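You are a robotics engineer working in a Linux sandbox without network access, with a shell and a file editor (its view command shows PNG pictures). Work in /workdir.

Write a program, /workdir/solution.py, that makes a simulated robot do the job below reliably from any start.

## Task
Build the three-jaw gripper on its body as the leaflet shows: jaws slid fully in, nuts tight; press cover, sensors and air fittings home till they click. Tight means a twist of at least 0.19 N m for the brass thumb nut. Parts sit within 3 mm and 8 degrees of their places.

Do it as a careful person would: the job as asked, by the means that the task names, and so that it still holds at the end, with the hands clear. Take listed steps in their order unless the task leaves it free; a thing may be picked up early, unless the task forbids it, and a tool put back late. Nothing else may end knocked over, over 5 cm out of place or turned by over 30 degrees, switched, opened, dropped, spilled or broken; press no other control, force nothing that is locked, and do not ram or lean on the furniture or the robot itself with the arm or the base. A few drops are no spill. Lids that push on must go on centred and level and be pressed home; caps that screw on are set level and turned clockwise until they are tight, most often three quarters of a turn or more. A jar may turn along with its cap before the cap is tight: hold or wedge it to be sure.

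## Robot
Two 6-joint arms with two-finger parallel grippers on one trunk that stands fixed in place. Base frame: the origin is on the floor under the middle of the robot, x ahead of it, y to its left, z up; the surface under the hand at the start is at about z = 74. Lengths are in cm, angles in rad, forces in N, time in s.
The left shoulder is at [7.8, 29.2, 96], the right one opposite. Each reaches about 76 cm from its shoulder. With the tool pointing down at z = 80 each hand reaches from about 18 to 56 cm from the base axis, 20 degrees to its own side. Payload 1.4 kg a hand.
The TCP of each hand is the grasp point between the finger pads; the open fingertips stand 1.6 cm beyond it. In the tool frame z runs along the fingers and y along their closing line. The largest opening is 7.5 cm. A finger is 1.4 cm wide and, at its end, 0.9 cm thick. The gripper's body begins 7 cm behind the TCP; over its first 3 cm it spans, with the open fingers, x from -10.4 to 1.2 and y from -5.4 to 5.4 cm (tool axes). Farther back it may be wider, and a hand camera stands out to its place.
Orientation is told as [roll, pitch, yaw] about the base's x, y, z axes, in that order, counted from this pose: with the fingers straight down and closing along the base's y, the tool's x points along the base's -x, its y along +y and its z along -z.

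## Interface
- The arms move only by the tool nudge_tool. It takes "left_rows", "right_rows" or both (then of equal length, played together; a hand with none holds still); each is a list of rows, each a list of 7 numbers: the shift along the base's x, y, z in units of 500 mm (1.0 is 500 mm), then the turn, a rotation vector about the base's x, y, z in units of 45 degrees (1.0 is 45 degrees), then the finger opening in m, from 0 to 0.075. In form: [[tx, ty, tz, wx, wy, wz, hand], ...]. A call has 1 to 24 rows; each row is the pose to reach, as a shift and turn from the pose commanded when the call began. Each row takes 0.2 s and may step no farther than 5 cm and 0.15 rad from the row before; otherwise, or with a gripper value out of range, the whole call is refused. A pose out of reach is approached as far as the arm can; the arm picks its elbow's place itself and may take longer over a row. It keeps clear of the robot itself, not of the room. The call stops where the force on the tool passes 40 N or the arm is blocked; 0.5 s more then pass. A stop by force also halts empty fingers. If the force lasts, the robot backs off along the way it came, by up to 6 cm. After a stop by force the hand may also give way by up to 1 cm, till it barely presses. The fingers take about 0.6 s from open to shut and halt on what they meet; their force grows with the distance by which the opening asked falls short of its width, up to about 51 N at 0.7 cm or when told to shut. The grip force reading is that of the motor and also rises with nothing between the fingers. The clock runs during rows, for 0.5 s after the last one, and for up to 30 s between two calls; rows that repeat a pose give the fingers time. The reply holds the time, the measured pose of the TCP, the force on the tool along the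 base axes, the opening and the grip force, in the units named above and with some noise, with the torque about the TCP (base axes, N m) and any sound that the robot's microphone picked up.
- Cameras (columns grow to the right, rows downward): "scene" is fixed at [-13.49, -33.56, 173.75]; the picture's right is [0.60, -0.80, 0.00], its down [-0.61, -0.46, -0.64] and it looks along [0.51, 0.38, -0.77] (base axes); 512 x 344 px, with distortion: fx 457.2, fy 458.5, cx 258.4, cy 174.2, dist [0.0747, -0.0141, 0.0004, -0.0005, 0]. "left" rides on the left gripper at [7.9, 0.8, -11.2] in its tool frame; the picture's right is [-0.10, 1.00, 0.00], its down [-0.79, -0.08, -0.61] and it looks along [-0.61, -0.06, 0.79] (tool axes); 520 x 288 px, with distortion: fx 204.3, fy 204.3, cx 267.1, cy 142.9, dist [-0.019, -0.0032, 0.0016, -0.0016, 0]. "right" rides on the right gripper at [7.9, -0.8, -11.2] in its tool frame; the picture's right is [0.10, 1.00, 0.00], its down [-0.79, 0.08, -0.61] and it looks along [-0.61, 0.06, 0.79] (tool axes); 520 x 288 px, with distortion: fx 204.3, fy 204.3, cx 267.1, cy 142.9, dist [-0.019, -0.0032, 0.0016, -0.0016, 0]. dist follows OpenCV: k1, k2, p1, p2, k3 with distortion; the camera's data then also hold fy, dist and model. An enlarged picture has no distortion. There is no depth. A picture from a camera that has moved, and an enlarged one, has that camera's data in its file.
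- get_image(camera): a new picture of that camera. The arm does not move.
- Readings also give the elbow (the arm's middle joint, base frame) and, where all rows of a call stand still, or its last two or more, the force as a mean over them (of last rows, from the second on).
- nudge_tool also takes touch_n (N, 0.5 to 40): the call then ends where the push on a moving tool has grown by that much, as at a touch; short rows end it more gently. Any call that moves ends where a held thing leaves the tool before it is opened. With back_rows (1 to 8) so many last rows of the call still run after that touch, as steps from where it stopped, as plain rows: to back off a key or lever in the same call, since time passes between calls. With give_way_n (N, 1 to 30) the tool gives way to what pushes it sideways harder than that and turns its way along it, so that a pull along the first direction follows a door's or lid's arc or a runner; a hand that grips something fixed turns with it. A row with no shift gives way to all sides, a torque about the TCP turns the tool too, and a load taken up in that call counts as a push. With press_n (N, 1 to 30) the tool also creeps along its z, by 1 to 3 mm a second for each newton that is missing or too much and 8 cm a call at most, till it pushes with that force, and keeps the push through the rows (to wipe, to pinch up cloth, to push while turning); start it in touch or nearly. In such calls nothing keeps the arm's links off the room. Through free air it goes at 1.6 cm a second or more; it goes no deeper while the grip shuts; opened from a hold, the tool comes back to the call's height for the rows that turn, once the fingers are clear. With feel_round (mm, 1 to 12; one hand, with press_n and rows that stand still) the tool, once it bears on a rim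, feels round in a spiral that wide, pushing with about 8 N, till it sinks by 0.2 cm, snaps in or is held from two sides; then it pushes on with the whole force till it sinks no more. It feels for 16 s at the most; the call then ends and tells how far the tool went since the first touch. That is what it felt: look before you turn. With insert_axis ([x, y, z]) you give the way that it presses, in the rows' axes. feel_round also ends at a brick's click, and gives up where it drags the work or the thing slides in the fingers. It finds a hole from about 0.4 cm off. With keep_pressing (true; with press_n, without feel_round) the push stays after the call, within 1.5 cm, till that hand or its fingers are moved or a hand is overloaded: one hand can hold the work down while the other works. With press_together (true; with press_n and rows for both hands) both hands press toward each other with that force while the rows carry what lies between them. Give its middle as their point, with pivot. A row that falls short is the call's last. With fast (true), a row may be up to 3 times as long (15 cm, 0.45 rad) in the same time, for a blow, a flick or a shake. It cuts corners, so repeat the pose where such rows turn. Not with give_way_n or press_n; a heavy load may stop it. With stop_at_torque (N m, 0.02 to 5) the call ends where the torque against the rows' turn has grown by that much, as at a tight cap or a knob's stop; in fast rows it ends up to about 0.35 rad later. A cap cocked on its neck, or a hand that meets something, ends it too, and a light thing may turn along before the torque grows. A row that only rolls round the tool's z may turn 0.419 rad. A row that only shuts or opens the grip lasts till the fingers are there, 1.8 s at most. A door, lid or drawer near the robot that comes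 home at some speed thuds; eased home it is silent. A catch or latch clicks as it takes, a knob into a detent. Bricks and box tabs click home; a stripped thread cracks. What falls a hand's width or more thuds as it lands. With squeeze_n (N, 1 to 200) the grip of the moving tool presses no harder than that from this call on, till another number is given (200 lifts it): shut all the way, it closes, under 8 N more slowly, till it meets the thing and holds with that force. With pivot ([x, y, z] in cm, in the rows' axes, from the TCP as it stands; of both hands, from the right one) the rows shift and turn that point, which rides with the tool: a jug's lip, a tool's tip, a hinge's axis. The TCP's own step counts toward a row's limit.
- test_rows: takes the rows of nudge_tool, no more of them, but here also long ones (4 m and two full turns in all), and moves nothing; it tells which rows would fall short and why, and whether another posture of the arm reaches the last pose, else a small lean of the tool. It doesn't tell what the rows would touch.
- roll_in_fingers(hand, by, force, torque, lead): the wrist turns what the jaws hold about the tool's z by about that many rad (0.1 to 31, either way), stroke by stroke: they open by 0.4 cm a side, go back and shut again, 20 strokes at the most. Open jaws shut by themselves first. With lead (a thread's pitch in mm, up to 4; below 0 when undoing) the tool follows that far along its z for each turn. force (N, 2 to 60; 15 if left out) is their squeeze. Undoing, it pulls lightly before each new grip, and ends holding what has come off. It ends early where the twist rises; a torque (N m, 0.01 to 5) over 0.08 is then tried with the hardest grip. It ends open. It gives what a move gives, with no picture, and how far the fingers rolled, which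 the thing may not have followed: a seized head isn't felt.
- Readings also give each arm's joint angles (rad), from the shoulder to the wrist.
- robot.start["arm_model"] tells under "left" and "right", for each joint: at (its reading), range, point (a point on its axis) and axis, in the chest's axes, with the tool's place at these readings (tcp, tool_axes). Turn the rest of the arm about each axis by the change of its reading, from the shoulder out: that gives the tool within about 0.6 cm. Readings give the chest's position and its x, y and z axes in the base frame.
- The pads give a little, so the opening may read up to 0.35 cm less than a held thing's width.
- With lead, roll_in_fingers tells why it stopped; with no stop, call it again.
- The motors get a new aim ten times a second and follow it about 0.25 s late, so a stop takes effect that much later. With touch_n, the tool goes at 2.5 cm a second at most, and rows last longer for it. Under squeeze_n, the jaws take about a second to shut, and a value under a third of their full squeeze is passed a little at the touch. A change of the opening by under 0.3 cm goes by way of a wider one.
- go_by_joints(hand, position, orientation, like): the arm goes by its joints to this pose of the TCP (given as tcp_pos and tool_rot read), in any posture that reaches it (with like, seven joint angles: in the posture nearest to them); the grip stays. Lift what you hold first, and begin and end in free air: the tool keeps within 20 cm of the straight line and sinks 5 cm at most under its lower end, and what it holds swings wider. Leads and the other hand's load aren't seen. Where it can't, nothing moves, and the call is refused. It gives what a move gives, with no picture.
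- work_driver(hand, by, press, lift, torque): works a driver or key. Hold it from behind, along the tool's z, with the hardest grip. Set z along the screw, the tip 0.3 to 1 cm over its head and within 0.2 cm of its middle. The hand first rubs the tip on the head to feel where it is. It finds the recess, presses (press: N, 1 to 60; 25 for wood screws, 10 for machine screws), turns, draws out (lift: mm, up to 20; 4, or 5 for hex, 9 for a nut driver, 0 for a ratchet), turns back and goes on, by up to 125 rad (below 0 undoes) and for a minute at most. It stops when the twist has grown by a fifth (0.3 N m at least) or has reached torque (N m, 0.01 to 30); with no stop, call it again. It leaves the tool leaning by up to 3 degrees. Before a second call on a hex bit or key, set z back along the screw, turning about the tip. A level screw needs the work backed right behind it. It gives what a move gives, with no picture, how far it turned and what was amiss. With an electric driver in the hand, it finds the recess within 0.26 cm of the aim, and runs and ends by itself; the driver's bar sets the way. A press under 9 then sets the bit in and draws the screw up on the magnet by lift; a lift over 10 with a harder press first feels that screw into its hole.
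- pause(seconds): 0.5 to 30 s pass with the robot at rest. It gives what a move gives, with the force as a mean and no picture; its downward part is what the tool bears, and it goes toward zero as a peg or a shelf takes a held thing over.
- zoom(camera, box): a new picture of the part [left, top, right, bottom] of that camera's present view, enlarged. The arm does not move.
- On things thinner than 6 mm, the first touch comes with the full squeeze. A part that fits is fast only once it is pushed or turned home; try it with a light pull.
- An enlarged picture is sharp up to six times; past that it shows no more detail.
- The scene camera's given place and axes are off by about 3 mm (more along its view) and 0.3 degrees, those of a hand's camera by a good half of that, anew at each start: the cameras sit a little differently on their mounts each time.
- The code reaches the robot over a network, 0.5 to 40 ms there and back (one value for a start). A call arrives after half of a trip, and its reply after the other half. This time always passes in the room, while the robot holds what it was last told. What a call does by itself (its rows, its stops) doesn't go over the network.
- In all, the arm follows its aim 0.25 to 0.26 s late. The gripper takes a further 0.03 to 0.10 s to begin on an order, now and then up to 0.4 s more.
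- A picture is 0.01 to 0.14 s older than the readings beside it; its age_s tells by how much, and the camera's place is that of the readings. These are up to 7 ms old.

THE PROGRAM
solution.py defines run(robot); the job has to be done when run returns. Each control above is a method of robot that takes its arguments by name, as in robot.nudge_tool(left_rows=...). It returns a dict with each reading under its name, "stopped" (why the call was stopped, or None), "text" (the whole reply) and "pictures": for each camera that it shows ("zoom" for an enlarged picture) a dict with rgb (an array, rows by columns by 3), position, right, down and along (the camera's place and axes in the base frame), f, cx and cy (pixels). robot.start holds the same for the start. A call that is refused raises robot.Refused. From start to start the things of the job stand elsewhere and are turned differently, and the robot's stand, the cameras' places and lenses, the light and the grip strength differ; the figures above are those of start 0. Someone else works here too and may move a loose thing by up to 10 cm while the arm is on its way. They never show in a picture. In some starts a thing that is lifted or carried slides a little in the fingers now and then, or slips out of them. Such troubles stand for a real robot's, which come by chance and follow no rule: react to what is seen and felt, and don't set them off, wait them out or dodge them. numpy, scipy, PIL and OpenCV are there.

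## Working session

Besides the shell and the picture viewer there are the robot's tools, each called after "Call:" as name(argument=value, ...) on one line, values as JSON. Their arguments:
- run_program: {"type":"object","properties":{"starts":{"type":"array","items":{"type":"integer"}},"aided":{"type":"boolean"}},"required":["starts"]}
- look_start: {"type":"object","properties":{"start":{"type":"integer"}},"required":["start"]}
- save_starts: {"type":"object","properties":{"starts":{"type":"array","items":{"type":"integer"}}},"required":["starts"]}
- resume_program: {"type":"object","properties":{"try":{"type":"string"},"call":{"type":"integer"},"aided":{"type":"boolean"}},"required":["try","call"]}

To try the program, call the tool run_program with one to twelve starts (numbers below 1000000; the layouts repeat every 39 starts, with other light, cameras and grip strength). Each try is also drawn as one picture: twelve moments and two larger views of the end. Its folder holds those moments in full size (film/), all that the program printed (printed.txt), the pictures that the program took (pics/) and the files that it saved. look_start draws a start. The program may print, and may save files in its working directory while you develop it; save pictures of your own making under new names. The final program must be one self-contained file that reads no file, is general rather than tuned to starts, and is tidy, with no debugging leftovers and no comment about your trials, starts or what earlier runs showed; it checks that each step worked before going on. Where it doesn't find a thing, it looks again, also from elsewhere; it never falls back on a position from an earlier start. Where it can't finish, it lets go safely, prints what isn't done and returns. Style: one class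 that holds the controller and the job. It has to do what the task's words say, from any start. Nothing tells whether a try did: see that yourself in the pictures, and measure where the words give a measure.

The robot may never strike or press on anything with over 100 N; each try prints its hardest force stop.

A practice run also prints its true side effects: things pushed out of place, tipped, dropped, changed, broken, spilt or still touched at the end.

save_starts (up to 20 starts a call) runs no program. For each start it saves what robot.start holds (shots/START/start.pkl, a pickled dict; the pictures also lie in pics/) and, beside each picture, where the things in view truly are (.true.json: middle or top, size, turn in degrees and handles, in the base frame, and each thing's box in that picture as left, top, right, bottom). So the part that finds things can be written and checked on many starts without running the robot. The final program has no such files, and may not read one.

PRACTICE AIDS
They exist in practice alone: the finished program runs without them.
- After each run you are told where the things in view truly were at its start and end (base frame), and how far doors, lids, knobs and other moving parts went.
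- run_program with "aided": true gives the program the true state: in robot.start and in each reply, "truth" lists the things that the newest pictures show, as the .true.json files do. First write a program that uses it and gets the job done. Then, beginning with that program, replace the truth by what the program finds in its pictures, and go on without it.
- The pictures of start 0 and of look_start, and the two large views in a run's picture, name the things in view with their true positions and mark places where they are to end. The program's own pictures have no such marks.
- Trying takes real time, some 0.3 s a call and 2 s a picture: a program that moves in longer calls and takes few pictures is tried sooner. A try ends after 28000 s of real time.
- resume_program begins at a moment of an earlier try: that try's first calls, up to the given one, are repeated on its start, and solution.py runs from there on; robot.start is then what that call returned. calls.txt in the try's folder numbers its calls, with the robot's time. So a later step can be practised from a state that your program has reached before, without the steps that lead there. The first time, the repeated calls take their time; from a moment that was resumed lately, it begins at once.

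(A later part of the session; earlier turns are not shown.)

```bash
cd /workdir; cat src/a_geom.py src/e_robot.py
```

```text
"""Builds the three-jaw gripper of the leaflet. Lengths are in cm, angles in rad.

Every part is known by a small mesh. It is found by its colour and located by fitting the mesh's edges to a
picture. The arms' joint offsets are calibrated on the gripper's body, and each part is measured again in the
hand, together with its place, before it is put in.
"""
from contextlib import suppress
from functools import lru_cache
from itertools import product
from types import SimpleNamespace

import cv2
import numpy as np
from scipy.optimize import least_squares
from scipy.spatial.transform import Rotation

TABLE = 74.0
HANDS = ("left", "right")
UP = np.array([0.0, 0.0, 1.0])
DOWN = np.diag([-1.0, 1.0, -1.0, 1.0])
Rec = type("Rec", (SimpleNamespace,), {"__eq__": object.__eq__, "__ne__": object.__ne__, "__hash__": object.__hash__})


# ---------------------------------------------------------------------------------------------------- poses

def pose(shift=(0, 0, 0), turn=(0, 0, 0)):
    """The pose, or stack of poses, with this shift and this rotation vector."""
    shift, turn = np.broadcast_arrays(np.asarray(shift, float), np.asarray(turn, float))
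    T = np.zeros(shift.shape[:-1] + (4, 4))
    T[..., :3, :3] = Rotation.from_rotvec(turn.reshape(-1, 3).copy()).as_matrix().reshape(T[..., :3, :3].shape)
    T[..., :3, 3], T[..., 3, 3] = shift, 1
    return T


def about(axis, angle):
    return pose(turn=np.asarray(angle, float)[..., None] * np.eye(3)[axis])


def lift(height):
    return pose(np.asarray(height, float)[..., None] * UP)


def apply(T, points):
    if np.ndim(points) == 1:
        return T[..., :3, :3] @ np.asarray(points, float) + T[..., :3, 3]
    return points @ np.swapaxes(T[..., :3, :3], -1, -2) + T[..., None, :3, 3]


def twist(T):
    return np.concatenate([T[..., :3, 3], Rotation.from_matrix(T[..., :3, :3]).as_rotvec()], -1)


def unit(v):
    return v / (np.linalg.norm(v, axis=-1, keepdims=True) + 1e-12)


def swing(a, b):
    """The shortest rotation vector that takes direction a to direction b."""
    return unit(np.cross(a, b)) * np.arctan2(np.linalg.norm(np.cross(a, b)), np.dot(a, b))


def righted(T, point, axis):
    """The pose turned about a point of its own, so that its z lies along the axis."""
    at = apply(T, point)
    return pose(at) @ pose(turn=swing(T[:3, 2], axis)) @ pose(-at) @ T


inv, norm = np.linalg.inv, np.linalg.norm


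# ------------------------------------------------------------------------------------------------- the arms
# An arm has a base and joint offsets. Its joints truly stand off their readings by these offsets and by a sag; at
# the REFERENCE angles the tool is where it is read.

ARM_BASE = {"left": np.array([6, 30, 96.02]), "right": np.array([6, -30, 96.02])}
SHOULDER, UPPER_ARM, FOREARM, WRIST, TCP = 2.0, 26.4, 25.224, 7.4, np.array([4.4, 0, 16.63])
JOINT_MIN = np.array([-2.5, -1.536, 0.12, -4.437, -1.536, -2.059])
JOINT_MAX = np.array([2.5, 2.059, 2.81, -1.365, 1.536, 2.059])
REFERENCE = np.array([0, 0.55, 1.942, -2.492, 0, 0])
USUAL_OFFSETS, OFFSET_SPREAD = np.array([(0, -0.015, 0.017, 0, 0, 0), (0.008, 0.012, 0.01, 0.05, 0.025, 0.045)])


def sag(q):
    """How far the links' weight bends the shoulder and the wrist beyond their readings."""
    lever = np.sin(np.cumsum(q[..., 1:4], -1)) - np.sin(np.cumsum(REFERENCE[1:4]))
    return lever @ np.array([(0, 0.0146, 0, 0, 0, 0), (0, 0.0048, 0, 0, 0, 0), (0, 0, 0, -0.0157, 0, 0)])


def linkage(hand, offsets=np.zeros(6)):
    arm = Rec(base=ARM_BASE[hand], offsets=offsets)
    arm.base = arm.base + (forward(arm, REFERENCE) - forward(arm, REFERENCE + offsets))[:3, 3]
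    return arm


def true_angles(arm, read):
    return read + arm.offsets + sag(read)


def read_angles(arm, true):
    return true - arm.offsets - sag(true - arm.offsets - sag(true - arm.offsets))


def forward(arm, q):
    """The tool's pose for azimuth, shoulder, elbow, wrist pitch, wrist lean and roll."""
    azimuth, shoulder, elbow, wrist, lean, roll = np.moveaxis(q, -1, 0)
    links = ((UPPER_ARM, shoulder), (FOREARM, shoulder + elbow), (WRIST, shoulder + elbow + wrist + np.pi))
    out = SHOULDER + sum(length * np.sin(angle) for length, angle in links)
    up = sum(length * np.cos(angle) for length, angle in links)
    return (pose(arm.base) @ about(2, azimuth) @ pose(np.stack([out, 0 * out, up], -1))
            @ about(1, shoulder + elbow + wrist) @ about(0, lean) @ about(2, roll) @ DOWN @ pose(TCP))


def backward(arm, X):
    """The joint angles for a pose of the tool, kept inside their ranges, and how much room the ranges leave."""
    centre = apply(X, -TCP) - arm.base
    azimuth = np.arctan2(centre[..., 1], centre[..., 0])
    R = about(2, -azimuth) @ X @ DOWN
    pitch, lean = np.arctan2(R[..., 0, 2], R[..., 2, 2]), -np.arcsin(np.clip(R[..., 1, 2], -1, 1))
    roll = np.arctan2(R[..., 1, 0], R[..., 1, 1])
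    out = np.hypot(centre[..., 0], centre[..., 1]) + WRIST * np.sin(pitch) - SHOULDER
    up = centre[..., 2] + WRIST * np.cos(pitch)
    bend = (out ** 2 + up ** 2 - UPPER_ARM ** 2 - FOREARM ** 2) / (2 * UPPER_ARM * FOREARM)
    elbow = np.arccos(np.clip(bend, -1, 1))
    shoulder = np.arctan2(out, up) - np.arctan2(FOREARM * np.sin(elbow), UPPER_ARM + FOREARM * np.cos(elbow))
    q = np.stack([azimuth, shoulder, elbow, pitch - shoulder - elbow, lean, roll], -1)
    low, high = JOINT_MIN + np.maximum(arm.offsets, 0), JOINT_MAX + np.minimum(arm.offsets, 0)
    room = np.minimum(q - low, high - q) * (1, 1, 0.5, 1, 1, 1)
    return np.clip(q, low + 0.02, high - 0.02), room.min(-1) - np.maximum(bend - 1, 0)


def jacobian(arm, q, point):
    """How a point that rides with the tool shifts, and how the tool turns, with each joint."""
    X, moved = forward(arm, q), forward(arm, q + 1e-5 * np.eye(6))
    return np.hstack([apply(moved, point) - apply(X, point), twist(moved @ inv(X))[:, 3:]]).T / 1e-5


# --------------------------------------------------------------------------------------------------- shapes
# A solid's hull is a list of upright boxes with rounded corners: middle, half sizes, corner radius.

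def loft(rings, colour="grey", hull=(), tube=False):
    rings = np.asarray(rings, float)
    count, around = rings.shape[:2]
    i, j = np.meshgrid(np.arange(count if tube else count - 1), np.arange(around), indexing="ij")
    a, b, c, d = [(m % count * around + n % around).ravel()
                  for m, n in ((i, j), (i, j + 1), (i + 1, j + 1), (i + 1, j))]
    faces = [np.c_[a, b, c], np.c_[a, c, d]]
    if not tube:
        k = np.arange(1, around - 1)
        faces += [np.c_[0 * k, k + 1, k], np.c_[0 * k, k, k + 1] + (count - 1) * around]
    points, faces = rings.reshape(-1, 3), np.vstack(faces)
    if np.linalg.det(points[faces]).sum() < 0:
        faces = faces[:, ::-1]
    return Rec(points=points, faces=faces, colour=colour, hull=list(hull))


def lathe(profile, colour="grey", at=(0, 0), sides=24, tube=False):
    angle = np.arange(sides) * 2 * np.pi / sides
    rings = [np.c_[at[0] + r * np.cos(angle), at[1] + r * np.sin(angle), 0 * angle + z] for r, z in profile]
    low, high = min(z for _, z in profile), max(z for _, z in profile)
    hull = [(*at, (z0 + z1) / 2, r0, r0, (z1 - z0) / 2 + 0.05, r0)
            for (r0, z0), (r1, z1) in zip(profile, profile[1:]) if r0 == r1 and z1 - z0 > 0.05 * (high - low) + 0.02]
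    return loft(rings, colour, hull, tube)


def box(x0, x1, y0, y1, z0, z1, colour="grey", nose=None):
    outline = [(x0, y0), (x1, y0), (x1, y1), (x0, y1)]
    if nose:
        outline = [(x0, y0 + nose[1]), (x0 + nose[0], y0), *outline[1:3], (x0 + nose[0], y1), (x0, y1 - nose[1])]
    hull = [((x0 + x1) / 2, (y0 + y1) / 2, (z0 + z1) / 2, (x1 - x0) / 2, (y1 - y0) / 2, (z1 - z0) / 2, 0)]
    return loft([[(x, y, z) for x, y in outline] for z in (z0, z1)], colour, hull)


def sector(inner, outer, gap, z0, z1, start):
    def arc(r, z):
        angle = start + np.linspace(np.arcsin(gap / r), 2 * np.pi / 3 - np.arcsin(gap / r), 12)
        return np.c_[r * np.cos(angle), r * np.sin(angle), 0 * angle + z]
    hull = [(0, 0, (z0 + z1) / 2, outer, outer, (z1 - z0) / 2, outer)] if start == 0 else []
    return loft(np.stack([arc(inner, z0), arc(outer, z0), arc(outer, z1), arc(inner, z1)], 1), hull=hull)


def placed(solids, T):
    return [Rec(points=apply(T, s.points), faces=s.faces, colour=s.colour, hull=[]) for s in solids]


def mesh(solids):
    """Solids joined into one shape, with the edges that can show in a picture."""
    first = np.cumsum([0] + [len(s.points) for s in solids])
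    points = np.vstack([s.points for s in solids])
    faces = np.vstack([s.faces + k for s, k in zip(solids, first)])
    normals = unit(np.cross(points[faces[:, 1]] - points[faces[:, 0]], points[faces[:, 2]] - points[faces[:, 0]]))
    edges = np.sort(np.vstack([faces[:, [0, 1]], faces[:, [1, 2]], faces[:, [2, 0]]]), 1)
    order = np.lexsort(edges.T)
    edges, sides = edges[order][::2], (order % len(faces)).reshape(-1, 2)
    bend = (normals[sides[:, 0]] * normals[sides[:, 1]]).sum(1)
    bent = bend < 0.99999
    return Rec(solids=solids, points=points, faces=faces, normals=normals, edges=edges[bent], sides=sides[bent],
               crease=bend[bent] < 0.9, colours=np.concatenate([[s.colour] * len(s.faces) for s in solids]),
               centres=np.vstack([[s.points.mean(0)] * len(s.faces) for s in solids]),
               hull=np.array([h for s in solids for h in s.hull]).reshape(-1, 7),
               middle=(points.min(0) + points.max(0)) / 2, radius=norm(np.ptp(points, axis=0)) / 2)


def box_distance(a, b):
    """The signed distance from a rectangle, for a point that lies this far beyond two of its sides."""
    return np.sqrt(np.maximum(a, 0) ** 2 + np.maximum(b, 0) ** 2) + np.minimum(np.maximum(a, b), 0)


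def distance(points, things, near=3.0):
    """For each stack of points, how far it stays from the nearest of the things, up to `near`."""
    least = np.full(len(points), float(near))
    flat = np.ascontiguousarray(points.reshape(-1, 3).T, np.float32)
    for shape, T in things:
        corners = apply(T, shape.points)
        low, high = np.float32([corners.min(0) - near, corners.max(0) + near])[..., None]
        close = np.flatnonzero(((flat > low) & (flat < high)).all(0))
        if len(close):
            local, hull = np.float32(T[:3, :3].T @ (flat[:, close] - T[:3, 3:])), np.float32(shape.hull.T[..., None])
            x, y, z = np.abs(local[:, None] - hull[:3]) - hull[3:6]
            gap = box_distance(box_distance(x + hull[6], y + hull[6]) - hull[6], z)
            np.minimum.at(least, close // points.shape[1], gap.min(0).astype(float))
    return least


# ------------------------------------------------------------------------------------------------- the hand
# A finger looks like FINGER (sections along the tool's z: z, its two edges along x, its thickness) and touches
# things like STAIRS (boxes that reach back from z: z, the far edge along x, the thickness).

FINGER = np.array([(1.53, -0.46, 0.60, 0.27), (0.51, -1.44, 0.59, 0.47), (-1.2, -2.58, 0.62, 0.75),
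                   (-4.0, -4.47, 0.64, 1.9), (-6.8, -6.0, 1.4, 2.3)])
STAIRS = ((1.6, -0.85, 0.75), (0.3, -3.5, 0.9), (-1.5, -5.1, 1.6), (-3.5, -8.5, 2.4), (-4.95, -10.4, 2.4))
PAD, TIP, CAMERA = np.array([(0.0, 0.0, 1.1), (0.0, 0.0, 1.6), (7.9, 0.0, -11.2)])


@lru_cache(64)
def fingers(width, palm=True):
    y = width / 2
    solids = [loft([[(a, s * y, z), (b, s * y, z), (b, s * (y + t), z), (a, s * (y + 0.1), z)]
                    for z, a, b, t in FINGER]) for s in (-1, 1)]
    return mesh(solids + [box(-10.4, 1.4, -6.2, 6.2, -10, -6.6)] * palm)


@lru_cache(64)
def hand_shape(width):
    boxes = [box(back, 0.7, *sorted((side * width / 2, side * (width / 2 + thick))), -7, z)
             for z, back, thick in STAIRS for side in (-1, 1)]
    return mesh(boxes + [box(-10.4, 1.4, -5.6, 5.6, -10, -6.5)])


@lru_cache(64)
def hand_points(width):
    """Points on the fingers, the gripper's body and the camera."""
    def grid(*ranges):
        return np.stack(np.meshgrid(*[np.linspace(*r) for r in ranges]), -1).reshape(-1, 3)
    finger = np.vstack([grid((back, 0.7, int(min((0.7 - back) / 0.9 + 2, 8))),
                             (width / 2, width / 2 + thick, 2 + (thick > 1)), (z, z - 0.8, 1 + (z > 0)))
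                        for z, back, thick in STAIRS])
    body = grid((-10.4, 1.4, 7), (-5.6, 5.6, 7), (-6.6, -6.6, 1)), grid((-10.4, 1.4, 3), (-5.6, 5.6, 3), (-10, -18, 2))
    camera = apply(pose(CAMERA, (0, -0.66, 0)), grid((-2.4, 2.4, 4), (-3, 3, 4), (-2.6, 0.4, 2)))
    return np.vstack([finger, finger * (1, -1, 1), *body, camera])


# -------------------------------------------------------------------------------------------------- the job

STIFFNESS = np.array([80.0, 80.0, 80.0, 10.0, 10.0, 10.0])  # of the joints, in N m per rad
FRICTION = np.array([0.005, 0.014, 0.007, 0.006, 0.006, 0.006])  # how far each joint trails its aim
DITHER = np.array([-0.009, 0.024, -0.016, -0.013, 0.012, -0.012])  # a shake that just breaks the joints loose
FADE = -1.4 * (1 - np.arange(11) / 10) * (-1) ** np.arange(11)
TRAVEL_HEIGHT = 91.0
MOUTH, FACE = 4.0, 3.5  # how far out of its seat a jaw stands with its nose before the slot, and at it
NOSE = (-2.5, 0.0, 0.0)
NUT_GRIP = np.array([0.0, 0.0, 0.8])
TIGHT = 0.19  # N m


class Trouble(Exception):
    """A step did not work out."""


def leaning(yaw, pitch):
    """The tool turned about the vertical, with its fingers leaning away from the camera's side by pitch."""
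    return about(2, yaw) @ about(1, -np.asarray(pitch)) @ DOWN


def tool_at(point, turned, point_in_tool):
    return pose(point - apply(turned, point_in_tool)) @ turned


def rise(T):
    return [lift(height) @ T for height in (0, 2.5, 6)]


def raised(arm, X, height):
    """The pose lifted, and drawn in so that the arm is not stretched straight, where its force reading runs wild."""
    poses = pose(height * UP + np.arange(0, 12, 0.5)[:, None] * unit((arm.base - X[:3, 3]) * (1, 1, 0))) @ X
    return poses[np.argmax(backward(arm, poses)[0][:, 2] > 0.5)]


def between(A, B, shares):
    shares = np.asarray(shares)[:, None]
    turned = pose(turn=shares * twist(B @ inv(A))[3:]) @ A
    turned[:, :3, 3] = A[:3, 3] + shares * (B[:3, 3] - A[:3, 3])
    return turned


class Assembly:
    def __init__(self, robot):
        self.robot = robot
        self.faults = (Trouble, robot.Refused, ValueError, cv2.error)
        self.arms = [Rec(**vars(linkage(hand, USUAL_OFFSETS)), nominal=linkage(hand), hand=hand, load=np.zeros(6),
                         opening=7.5, held=None, sights=[], shunned=[], parked=False, free=True, mounted=False)
                     for hand in HANDS]
        self.clicked = False
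        self.note(robot.start)
        self.cameras = {name: make_view(picture) for name, picture in robot.start["pictures"].items()}
        for arm in self.arms:
            arm.command, arm.aim = arm.read, arm.q
            arm.mount = inv(arm.read) @ self.cameras[arm.hand].T
< truncated lines 318-371 >
...t this speed, and each ahead by its joint's friction."""
        poses = forward(arm, path)
        steps = twist(inv(poses[:-1]) @ poses[1:])
        rows = np.r_[0, np.cumsum(np.maximum(norm(steps[:, :3], axis=1) / (0.2 * speed),
                                             norm(steps[:, 3:], axis=1) / 0.125) + 1e-9)]
        marks = np.linspace(0, rows[-1], int(rows[-1]) + 2)
        joints = np.array([np.interp(marks, rows, column) for column in path.T]).T
        lead = np.zeros(6)
        for k, change in enumerate(np.diff(joints, axis=0), 1):
            lead = np.clip(lead + 6 * change, -FRICTION, FRICTION)
            joints[k] += lead
        return joints[1:]

    def straight(self, arm, *poses):
        """The joint path along straight lines from the present aim through the poses."""
        poses = [forward(arm, arm.aim), *poses]
        return np.vstack([backward(arm, between(A, B, np.linspace(0, 1, 12)))[0]
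                          for A, B in zip(poses, poses[1:])])

    def move(self, arm, *poses, speed=10.0, force=(0, 0, 0), torque=(0, 0, 0), shake=0.0, **options):
        """Follows straight lines through the poses. The joints are aimed beyond them by as much as it takes for
        the held part, or the fingertips, to press with this force; a shake at the end breaks their friction."""
        path = self.straight(arm, *poses)
        rows, arm.aim = self.paced(arm, path, speed), path[-1]
        point = arm.held.T[:3, 3] if arm.held else TIP
        load = jacobian(arm, arm.aim, point).T @ np.r_[np.array(force) / 100, torque] / STIFFNESS
        ramp = int(np.abs((load - arm.load) * STIFFNESS).max() / 1.5) + 1
        rows = np.vstack([rows, *[rows[-1]] * (ramp - len(rows))])
        rows += arm.load + np.minimum(np.arange(1, len(rows) + 1) / ramp, 1)[:, None] * (load - arm.load)
        if shake:
            rows = np.vstack([rows[:-1], arm.aim + load + shake * FADE[:, None] * DITHER])
        arm.load = load
        self.play(arm, rows, **options)

    def settle(self, arm, X, speed=8.0):
        """Comes to rest at a pose in free air. What is left of the miss goes into the later aims."""
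        self.move(arm, X, speed=speed, shake=1.0)
        if norm(arm.tool[:3, 3] - X[:3, 3]) < 1.2:
            arm.command = between(arm.command, arm.read, [0.5])[0]

    def reach(self, arm, X):
        """Settles with the fingers round a part, again if they come to rest too far off."""
        for _ in range(3):
            self.settle(arm, X)
            miss = norm(apply(arm.tool, PAD) - apply(X, PAD))
            self.log("reach", apply(arm.tool, PAD) - apply(X, PAD))
            if miss < 0.22:
                break
        if miss > 0.7:
            raise Trouble(f"the {arm.hand} hand does not get to its place")

    def grip(self, arm, opening, rows=1, **options):
        arm.opening = float(np.clip(opening, 0, 7.5))
        aim = true_angles(arm, backward(arm.nominal, arm.command)[0])
        self.play(arm, [aim] * rows, **options)

    def clearance(self, arm, poses, width, things, near=3.0):
        """How far the hand at each pose, with what the arm holds, stays from the things and the table."""
        width = round(float(width), 1)
        points = hand_points(width)
        if arm and arm.held:
            points = np.vstack([points, apply(arm.held.T, arm.held.kind.shape.points[::7])])
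        over_table, points = np.where(points[:, 2] > 0.7, 0.6, -0.1), apply(poses, points)
        tops = [apply(T, UP * shape.points[:, 2].max()) for shape, T in things if shape.radius < 5]
        poked = distance(apply(inv(poses), np.reshape(tops, (-1, 3))), [(hand_shape(width), np.eye(4))], near + 0.3)
        return np.min([distance(points, things, near), poked - 0.3, (points[..., 2] - TABLE + over_table).min(1)], 0)

    def travel(self, arm, X):
        """Rises, crosses over at a safe height and comes down to the pose."""
        for other in self.arms:
            if other is not arm and not other.parked and X is not arm.home:
                self.park(other)
        here = forward(arm, arm.aim)
        things, best = self.things(), None
        for height in (TRAVEL_HEIGHT - 4, TRAVEL_HEIGHT, TRAVEL_HEIGHT + 4):
            A, B = [raised(arm, P, max(0.0, height - P[2, 3])) for P in (here, X)]
            qa, qb = backward(arm, A)[0], backward(arm, B)[0]
            middle = backward(arm, pose(arm.base * (1, 1, 0) + (0, 0, 98))
                              @ about(2, (qa[0] + qb[0]) / 2) @ pose((36, 0, 0)) @ leaning(0, 0.3))[0]
            for stops in ([qa, qb], [qa, middle, qb], [qa, np.r_[qa[0], middle[1:]], np.r_[qb[0], middle[1:]], qb]):
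                over = np.vstack([np.linspace(a, b, 14) for a, b in zip(stops, stops[1:])])
                room = self.clearance(arm, forward(arm, over), arm.opening, things).min()
                merit = min(room, 2.0) - 0.1 * len(stops) - 0.01 * height
                if best is None or merit > best[0]:
                    best = merit, room, A, B, over
                if room > 2:
                    break
            if best[1] > 2:
                break
        _, room, A, B, over = best
        down = backward(arm, between(B, X, np.linspace(0, 1, 12)))[0]
        rows = self.paced(arm, np.vstack([self.straight(arm, A), over, down]), 16 if arm.held else 21)
        arm.aim = down[-1]
        arm.load = np.zeros(6)
        self.play(arm, rows)
        self.restate(arm)
        if norm(arm.tool[:3, 3] - X[:3, 3]) > 3:
            arm.shunned.append(X)
            raise Trouble(f"the {arm.hand} arm does not get through")

    def visit(self, arm, X):
        """Travels to a viewpoint. Tells whether that worked."""
        try:
            self.travel(arm, X)
        except self.faults as trouble:
            self.recover(trouble)
            return False
        return True

    def restate(self, arm):
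        """Gives the commanded pose in full, since rows tell only changes and their small errors add up."""
        place, turn = arm.command[:3, 3], Rotation.from_matrix((arm.command @ DOWN)[:3, :3]).as_euler("xyz")
        with suppress(self.robot.Refused):
            self.moved(arm, arm.command, self.robot.go_by_joints(
                hand=arm.hand, position=place.tolist(), orientation=turn.tolist(),
                like=list(self.reply[arm.hand + "_joint angles"])))

    def park(self, arm):
        self.travel(arm, arm.home)
        arm.parked = True

    # ---- looking

    def things(self, but=None):
        """Everything that is known to stand on the table, and the robot's own stand."""
        fixed = [(BODY, self.body), (RACK, self.body), (LEAFLET, self.leaflet), (STAND, np.eye(4))]
        return ([(shape, T) for shape, T in fixed if T is not None]
                + [(part.kind.shape, part.T) for part in self.built + self.loose if part is not but])

    def look(self, arm=None, points=None, margin=1.0):
        """A picture of a hand's camera, or of the scene's, enlarged to these points and a margin round them."""
        name = arm.hand if arm else "scene"
        whole = self.cameras[name]
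        whole.T = arm.tool @ arm.mount if arm else whole.T
        if points is None:
            picture = self.robot.get_image(camera=name)["pictures"][name]
        else:
            uv = pixels(whole, points)
            margin *= whole.K[0, 0] / max(apply(inv(whole.T), points)[:, 2].mean(), 5)
            half = np.clip(((np.ptp(uv, axis=0) + 2 * margin) / whole.size).max(), 1 / 6, 0.9) * whole.size / 2
            middle = np.clip((uv.min(0) + uv.max(0)) / 2, half, whole.size - half)
            corners = np.round(np.r_[middle - half, middle + half]).astype(int).tolist()
            picture = self.robot.zoom(camera=name, box=corners)["pictures"]["zoom"]
        view = make_view(picture)
        view.T, view.name = whole.T, name
        if arm:
            view.covers = [(fingers(round(max(arm.width, 0.01), 2)), arm.tool)]
            view.covers += [(arm.held.kind.shape, arm.tool @ arm.held.T)] if arm.held else []
        return view

    def viewpoints(self, arm, point, away, pitches=(0.0, 0.2, 0.4)):
        """Free poses from which the hand's camera sees the point over its fingertips, with their joint angles."""
        azimuth = np.arctan2(*(point - arm.base)[1::-1])
        turned = leaning(azimuth + np.linspace(-0.9, 0.9, 7)[:, None], np.array(pitches)[None]).reshape(-1, 4, 4)
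        poses = tool_at(point, turned, arm.mount[:3, 3] + away * np.array([-0.34, 0, 0.94]))
        joints, room = backward(arm, poses)
        good = (room > 0.15) & (self.clearance(None, poses, 7.5, self.things(), 4.0) > 3)
        return poses[good], joints[good]

    def find_body(self, view, near=None):
        """The body's pose as this view has it, or None. Without a near pose the table's middle is searched."""
        guesses = [near] if near is not None else sweep(
            view, BODY, np.arange(30, 62, 0.4), np.arange(-22, 22, 0.4), np.radians([-20, -10, 0, 10, 20]), keep=3)
        guesses = [pose((s - 1) * (T[:3, 3] - view.T[:3, 3])) @ T @ about(2, a)
                   for T in guesses for s in (0.95, 1, 1.05) for a in (-0.08, 0, 0.08)]
        sigma = (1, 1, 1, 0.05, 0.05, 0.08) if view.covers else (1, 1, 0.3, 0.005, 0.005, 0.08)
        fits = [track(view, BODY, T, sigma, self.things()[4:], (10, 7, 5, 3, 2, 2), 5)
                for T in slide(view, BODY, guesses, 80, shrink=3)]
        T, support = max(fits, key=lambda fit: fit[1], default=(None, 0))
        self.show(view, "body", [(BODY, T)], support)
        return T if support > 0.55 else None

    def calibrate_mount(self, arm):
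        """Corrects the camera's place on the hand by the outline of the fingers."""
        shape, ray = fingers(7.5, False), unit(-CAMERA)
        view = self.look(arm, apply(arm.tool, shape.points[shape.points[:, 2] > -2]), 0.5)
        view.covers = [(mesh([box(-9, 3, -9, 9, -7, -4.2)]), arm.tool)]
        guesses = slide(view, shape, arm.tool @ pose(np.linspace(-0.5, 0.5, 5)[:, None] * ray), 24, keep=5)
        T, support = max((track(view, shape, T, [0.17] * 3 + [0.003] * 3, (), (6, 4, 3, 2, 2), 3, arm.tool, False)
                          for T in [arm.tool, *guesses]), key=lambda fit: fit[1])
        self.show(view, "fingers", [(shape, T)], support)
        if support > 0.75:
            arm.mount, arm.mounted = inv(T) @ view.T, True

    def calibrate_joints(self):
        """Fits the joint offsets of both arms, and the body's place, to all sights of the body."""
        middle = lift(4.0)

        def misses(x):
            body = pose((x[0], x[1], TABLE), x[2] * UP) @ middle
            out = [np.ravel((x[3:].reshape(2, 6) - USUAL_OFFSETS) / OFFSET_SPREAD),
                   (x[:3] - self.body_hint[0]) / self.body_hint[1]]
            for arm, offsets in zip(self.arms, x[3:].reshape(2, 6)):
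                if arm.sights:
                    joints, seen = map(np.array, zip(*arm.sights))
                    links = linkage(arm.hand, offsets)
                    miss = twist(inv(body) @ forward(links, true_angles(links, joints)) @ arm.mount @ seen @ middle)
                    out.append(np.ravel(miss / (0.1, 0.1, 0.1, 0.006, 0.006, 0.006)))
            return np.concatenate(out)

        first = np.r_[self.body[:2, 3], twist(self.body)[5], self.arms[0].offsets, self.arms[1].offsets]
        fit = least_squares(misses, first, loss="soft_l1", f_scale=2.0, x_scale="jac")
        self.body = pose((*fit.x[:2], TABLE), fit.x[2] * UP)
        for arm, offsets in zip(self.arms, fit.x[3:].reshape(2, 6)):
            arm.aim, arm.base, arm.offsets = arm.aim + offsets - arm.offsets, linkage(arm.hand, offsets).base, offsets
        self.note(self.reply)
        self.log("calibration", fit.x, np.sqrt(np.mean(fit.fun[15:] ** 2)))

    def calibrate(self, arm):
        """Looks at the body from five postures that differ as much as may be."""
        used = []
        for away in (33, 28, 24, 28, 24, 30, 26, 30):
            middle = apply(self.body, (-1.5, 0, 3))
            poses, joints = self.viewpoints(arm, middle, away, (-0.2, 0.0, 0.2, 0.45, 0.6))
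            if not len(poses):
                continue
            unlike = norm(joints[:, None] - used, axis=2).min(1) if used else -np.abs(joints[:, 5]) - joints[:, 1]
            used.append(joints[unlike.argmax()])
            if not self.visit(arm, poses[unlike.argmax()]):
                continue
            if arm.sights:
                T = self.find_body(self.look(arm, apply(self.body, BODY.points[:16]), 0.3), self.body)
            else:
                T = self.find_body(self.look(arm))
            if T is not None:
                arm.sights.append((read_angles(arm, arm.q), inv(arm.tool @ arm.mount) @ T))
                if not arm.mounted and len(used) > 1:
                    self.calibrate_mount(arm)
                self.calibrate_joints()
                if len(arm.sights) in (1, 5):
                    self.find_leaflet(self.look(arm))
            if len(arm.sights) == 5:
                return
        if len(arm.sights) < 3:
            raise Trouble(f"the {arm.hand} camera does not find the gripper's body")

    def find_leaflet(self, view):
        """Searches one more view for the leaflet, and keeps the pose that all these views bear out best."""
        x, y = self.body[:2, 3]
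        guesses = sweep(view, LEAFLET, x + np.arange(12, 32, 0.6), y + np.arange(-20, 20, 0.6),
                        np.radians(np.arange(-21, 22, 3)))
        self.leaflet_views.append(view)
        self.leaflet_fits += [track(view, LEAFLET, T, (2, 2, 0.1, 0.005, 0.005, 0.1))[0] for T in guesses]
        self.leaflet = max(self.leaflet_fits, default=None, key=lambda T: sum(
            track(seen, LEAFLET, T, (0.6, 0.6, 0.2, 0.005, 0.005, 0.02), (), (4, 2))[1] for seen in self.leaflet_views))
        self.show(view, "leaflet", [(LEAFLET, self.leaflet)], self.leaflet is not None and twist(self.leaflet))

    def floor(self, place):
        """The height of what a loose part stands on at this place."""
        x, y, _ = apply(inv(self.body), place)
        return TABLE + PLATE * (-9.76 < x < 6.55 and abs(y) < 7.12)

    def prepare(self):
        """Finds the body and the leaflet, and calibrates both arms and the scene's camera."""
        for arm, side in zip(self.arms, (1, -1)):
            arm.home = pose(arm.base + (0, 0, 2)) @ about(2, side * 0.9) @ pose((33, 0, 0)) @ leaning(0, 0.2)
            self.park(arm)
        self.body = pose((45, 0, TABLE))
        scene = self.look()
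        seen = self.find_body(scene)
        if seen is not None:
            seen = self.find_body(self.look(None, apply(seen, BODY.points[:16])), seen)
        if seen is not None:
            self.body = pose((*seen[:2, 3], TABLE), twist(seen)[5] * UP)
            self.body_hint = twist(seen)[[0, 1, 5]], (0.5, 0.5, 0.006)
        self.find_leaflet(scene)
        for arm in self.arms:
            self.calibrate(arm)
```

```bash
cd /workdir; sed -n 45,115p src/e_robot.py; echo ......; sed -n 360,378p src/e_robot.py
```

```text
    def __init__(self, robot):
        self.robot = robot
        self.faults = (Trouble, robot.Refused, ValueError, cv2.error)
        self.arms = [Rec(**vars(linkage(hand, USUAL_OFFSETS)), nominal=linkage(hand), hand=hand, load=np.zeros(6),
                         opening=7.5, held=None, sights=[], shunned=[], parked=False, free=True, mounted=False)
                     for hand in HANDS]
        self.clicked = False
        self.note(robot.start)
        self.cameras = {name: make_view(picture) for name, picture in robot.start["pictures"].items()}
        for arm in self.arms:
            arm.command, arm.aim = arm.read, arm.q
            arm.mount = inv(arm.read) @ self.cameras[arm.hand].T
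        self.body = self.leaflet = None
        self.body_hint = (45, 0, 0), (10, 10, 0.1)
        self.leaflet_views, self.leaflet_fits = [], []
        self.table, self.field = {}, None
        self.loose, self.built = [], []

    # ---- moving

    def note(self, reply):
        self.reply = reply
        self.clicked = self.clicked or any(word in str(reply.get("heard")) for word in ("snap", "click"))
        for arm in self.arms:
            turn = Rotation.from_euler("xyz", reply[arm.hand + "_tool_rot"]).as_rotvec()
            arm.read = pose(reply[arm.hand + "_tcp_pos"], turn) @ DOWN
            arm.q = true_angles(arm, backward(arm.nominal, arm.read)[0])
            arm.tool = forward(arm, arm.q)
            arm.width = reply[arm.hand + "_width"]
            arm.force = np.array(reply[arm.hand + "_ft_force"])
            arm.torque = np.array(reply[arm.hand + "_ft_torque"])

    def rows(self, arm, poses):
        rows = np.c_[(poses[:, :3, 3] - arm.command[:3, 3]) / 50, twist(poses @ inv(arm.command))[:, 3:] / (np.pi / 4),
                     [arm.opening / 100] * len(poses)]
        return {arm.hand + "_rows": rows.tolist()}

    def reaches(self, arm, X):
        """Whether the robot would let the tool go straight to this pose and a little below."""
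        poses = forward(arm.nominal, read_angles(arm, self.straight(arm, lift(-0.7) @ X)))
        return "robot's body" not in self.robot.test_rows(**self.rows(arm, poses))["text"]

    def play(self, arm, joints, **options):
        """Sends joint aims as rows, with rows put in where a step is too long."""
        poses = [arm.command]
        for X in forward(arm.nominal, read_angles(arm, np.asarray(joints))):
            step = twist(inv(poses[-1]) @ X)
            count = int(max(norm(step[:3]) / 4.9, norm(step[3:]) / 0.147)) + 1
            poses += list(between(poses[-1], X, np.arange(1, count + 1) / count))
        arm.parked = arm.free = False
        for first in range(1, len(poses), 24):
            part = np.array(poses[first:first + 24])
            self.moved(arm, part[-1], self.robot.nudge_tool(**self.rows(arm, part), **options))

    def moved(self, arm, command, reply):
        """Notes the reply to a move. One that fell short leaves the arm commanded to where it is."""
        self.note(reply)
        arm.command = command
        if reply["stopped"] or "out of reach" in reply["text"] and norm(command[:3, 3] - arm.read[:3, 3]) > 0.7:
            self.log("SHORT", reply["text"].split("out of reach")[-1][:120])
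            arm.command, arm.aim, arm.load = arm.read, arm.q, np.zeros(6)
        if reply["stopped"]:
            raise Trouble(f"the {arm.hand} arm was stopped: {reply['stopped']}")

    def paced(self, arm, path, speed):
        """Joint aims along a path, a row apart at this speed, and each ahead by its joint's friction."""
        poses = forward(arm, path)
        steps = twist(inv(poses[:-1]) @ poses[1:])
        rows = np.r_[0, np.cumsum(np.maximum(norm(steps[:, :3], axis=1) / (0.2 * speed),
                                             norm(steps[:, 3:], axis=1) / 0.125) + 1e-9)]
        marks = np.linspace(0, rows[-1], int(rows[-1]) + 2)
......
        return TABLE + PLATE * (-9.76 < x < 6.55 and abs(y) < 7.12)

    def prepare(self):
        """Finds the body and the leaflet, and calibrates both arms and the scene's camera."""
        for arm, side in zip(self.arms, (1, -1)):
            arm.home = pose(arm.base + (0, 0, 2)) @ about(2, side * 0.9) @ pose((33, 0, 0)) @ leaning(0, 0.2)
            self.park(arm)
        self.body = pose((45, 0, TABLE))
        scene = self.look()
        seen = self.find_body(scene)
        if seen is not None:
            seen = self.find_body(self.look(None, apply(seen, BODY.points[:16])), seen)
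        if seen is not None:
            self.body = pose((*seen[:2, 3], TABLE), twist(seen)[5] * UP)
            self.body_hint = twist(seen)[[0, 1, 5]], (0.5, 0.5, 0.006)
        self.find_leaflet(scene)
        for arm in self.arms:
            self.calibrate(arm)
```

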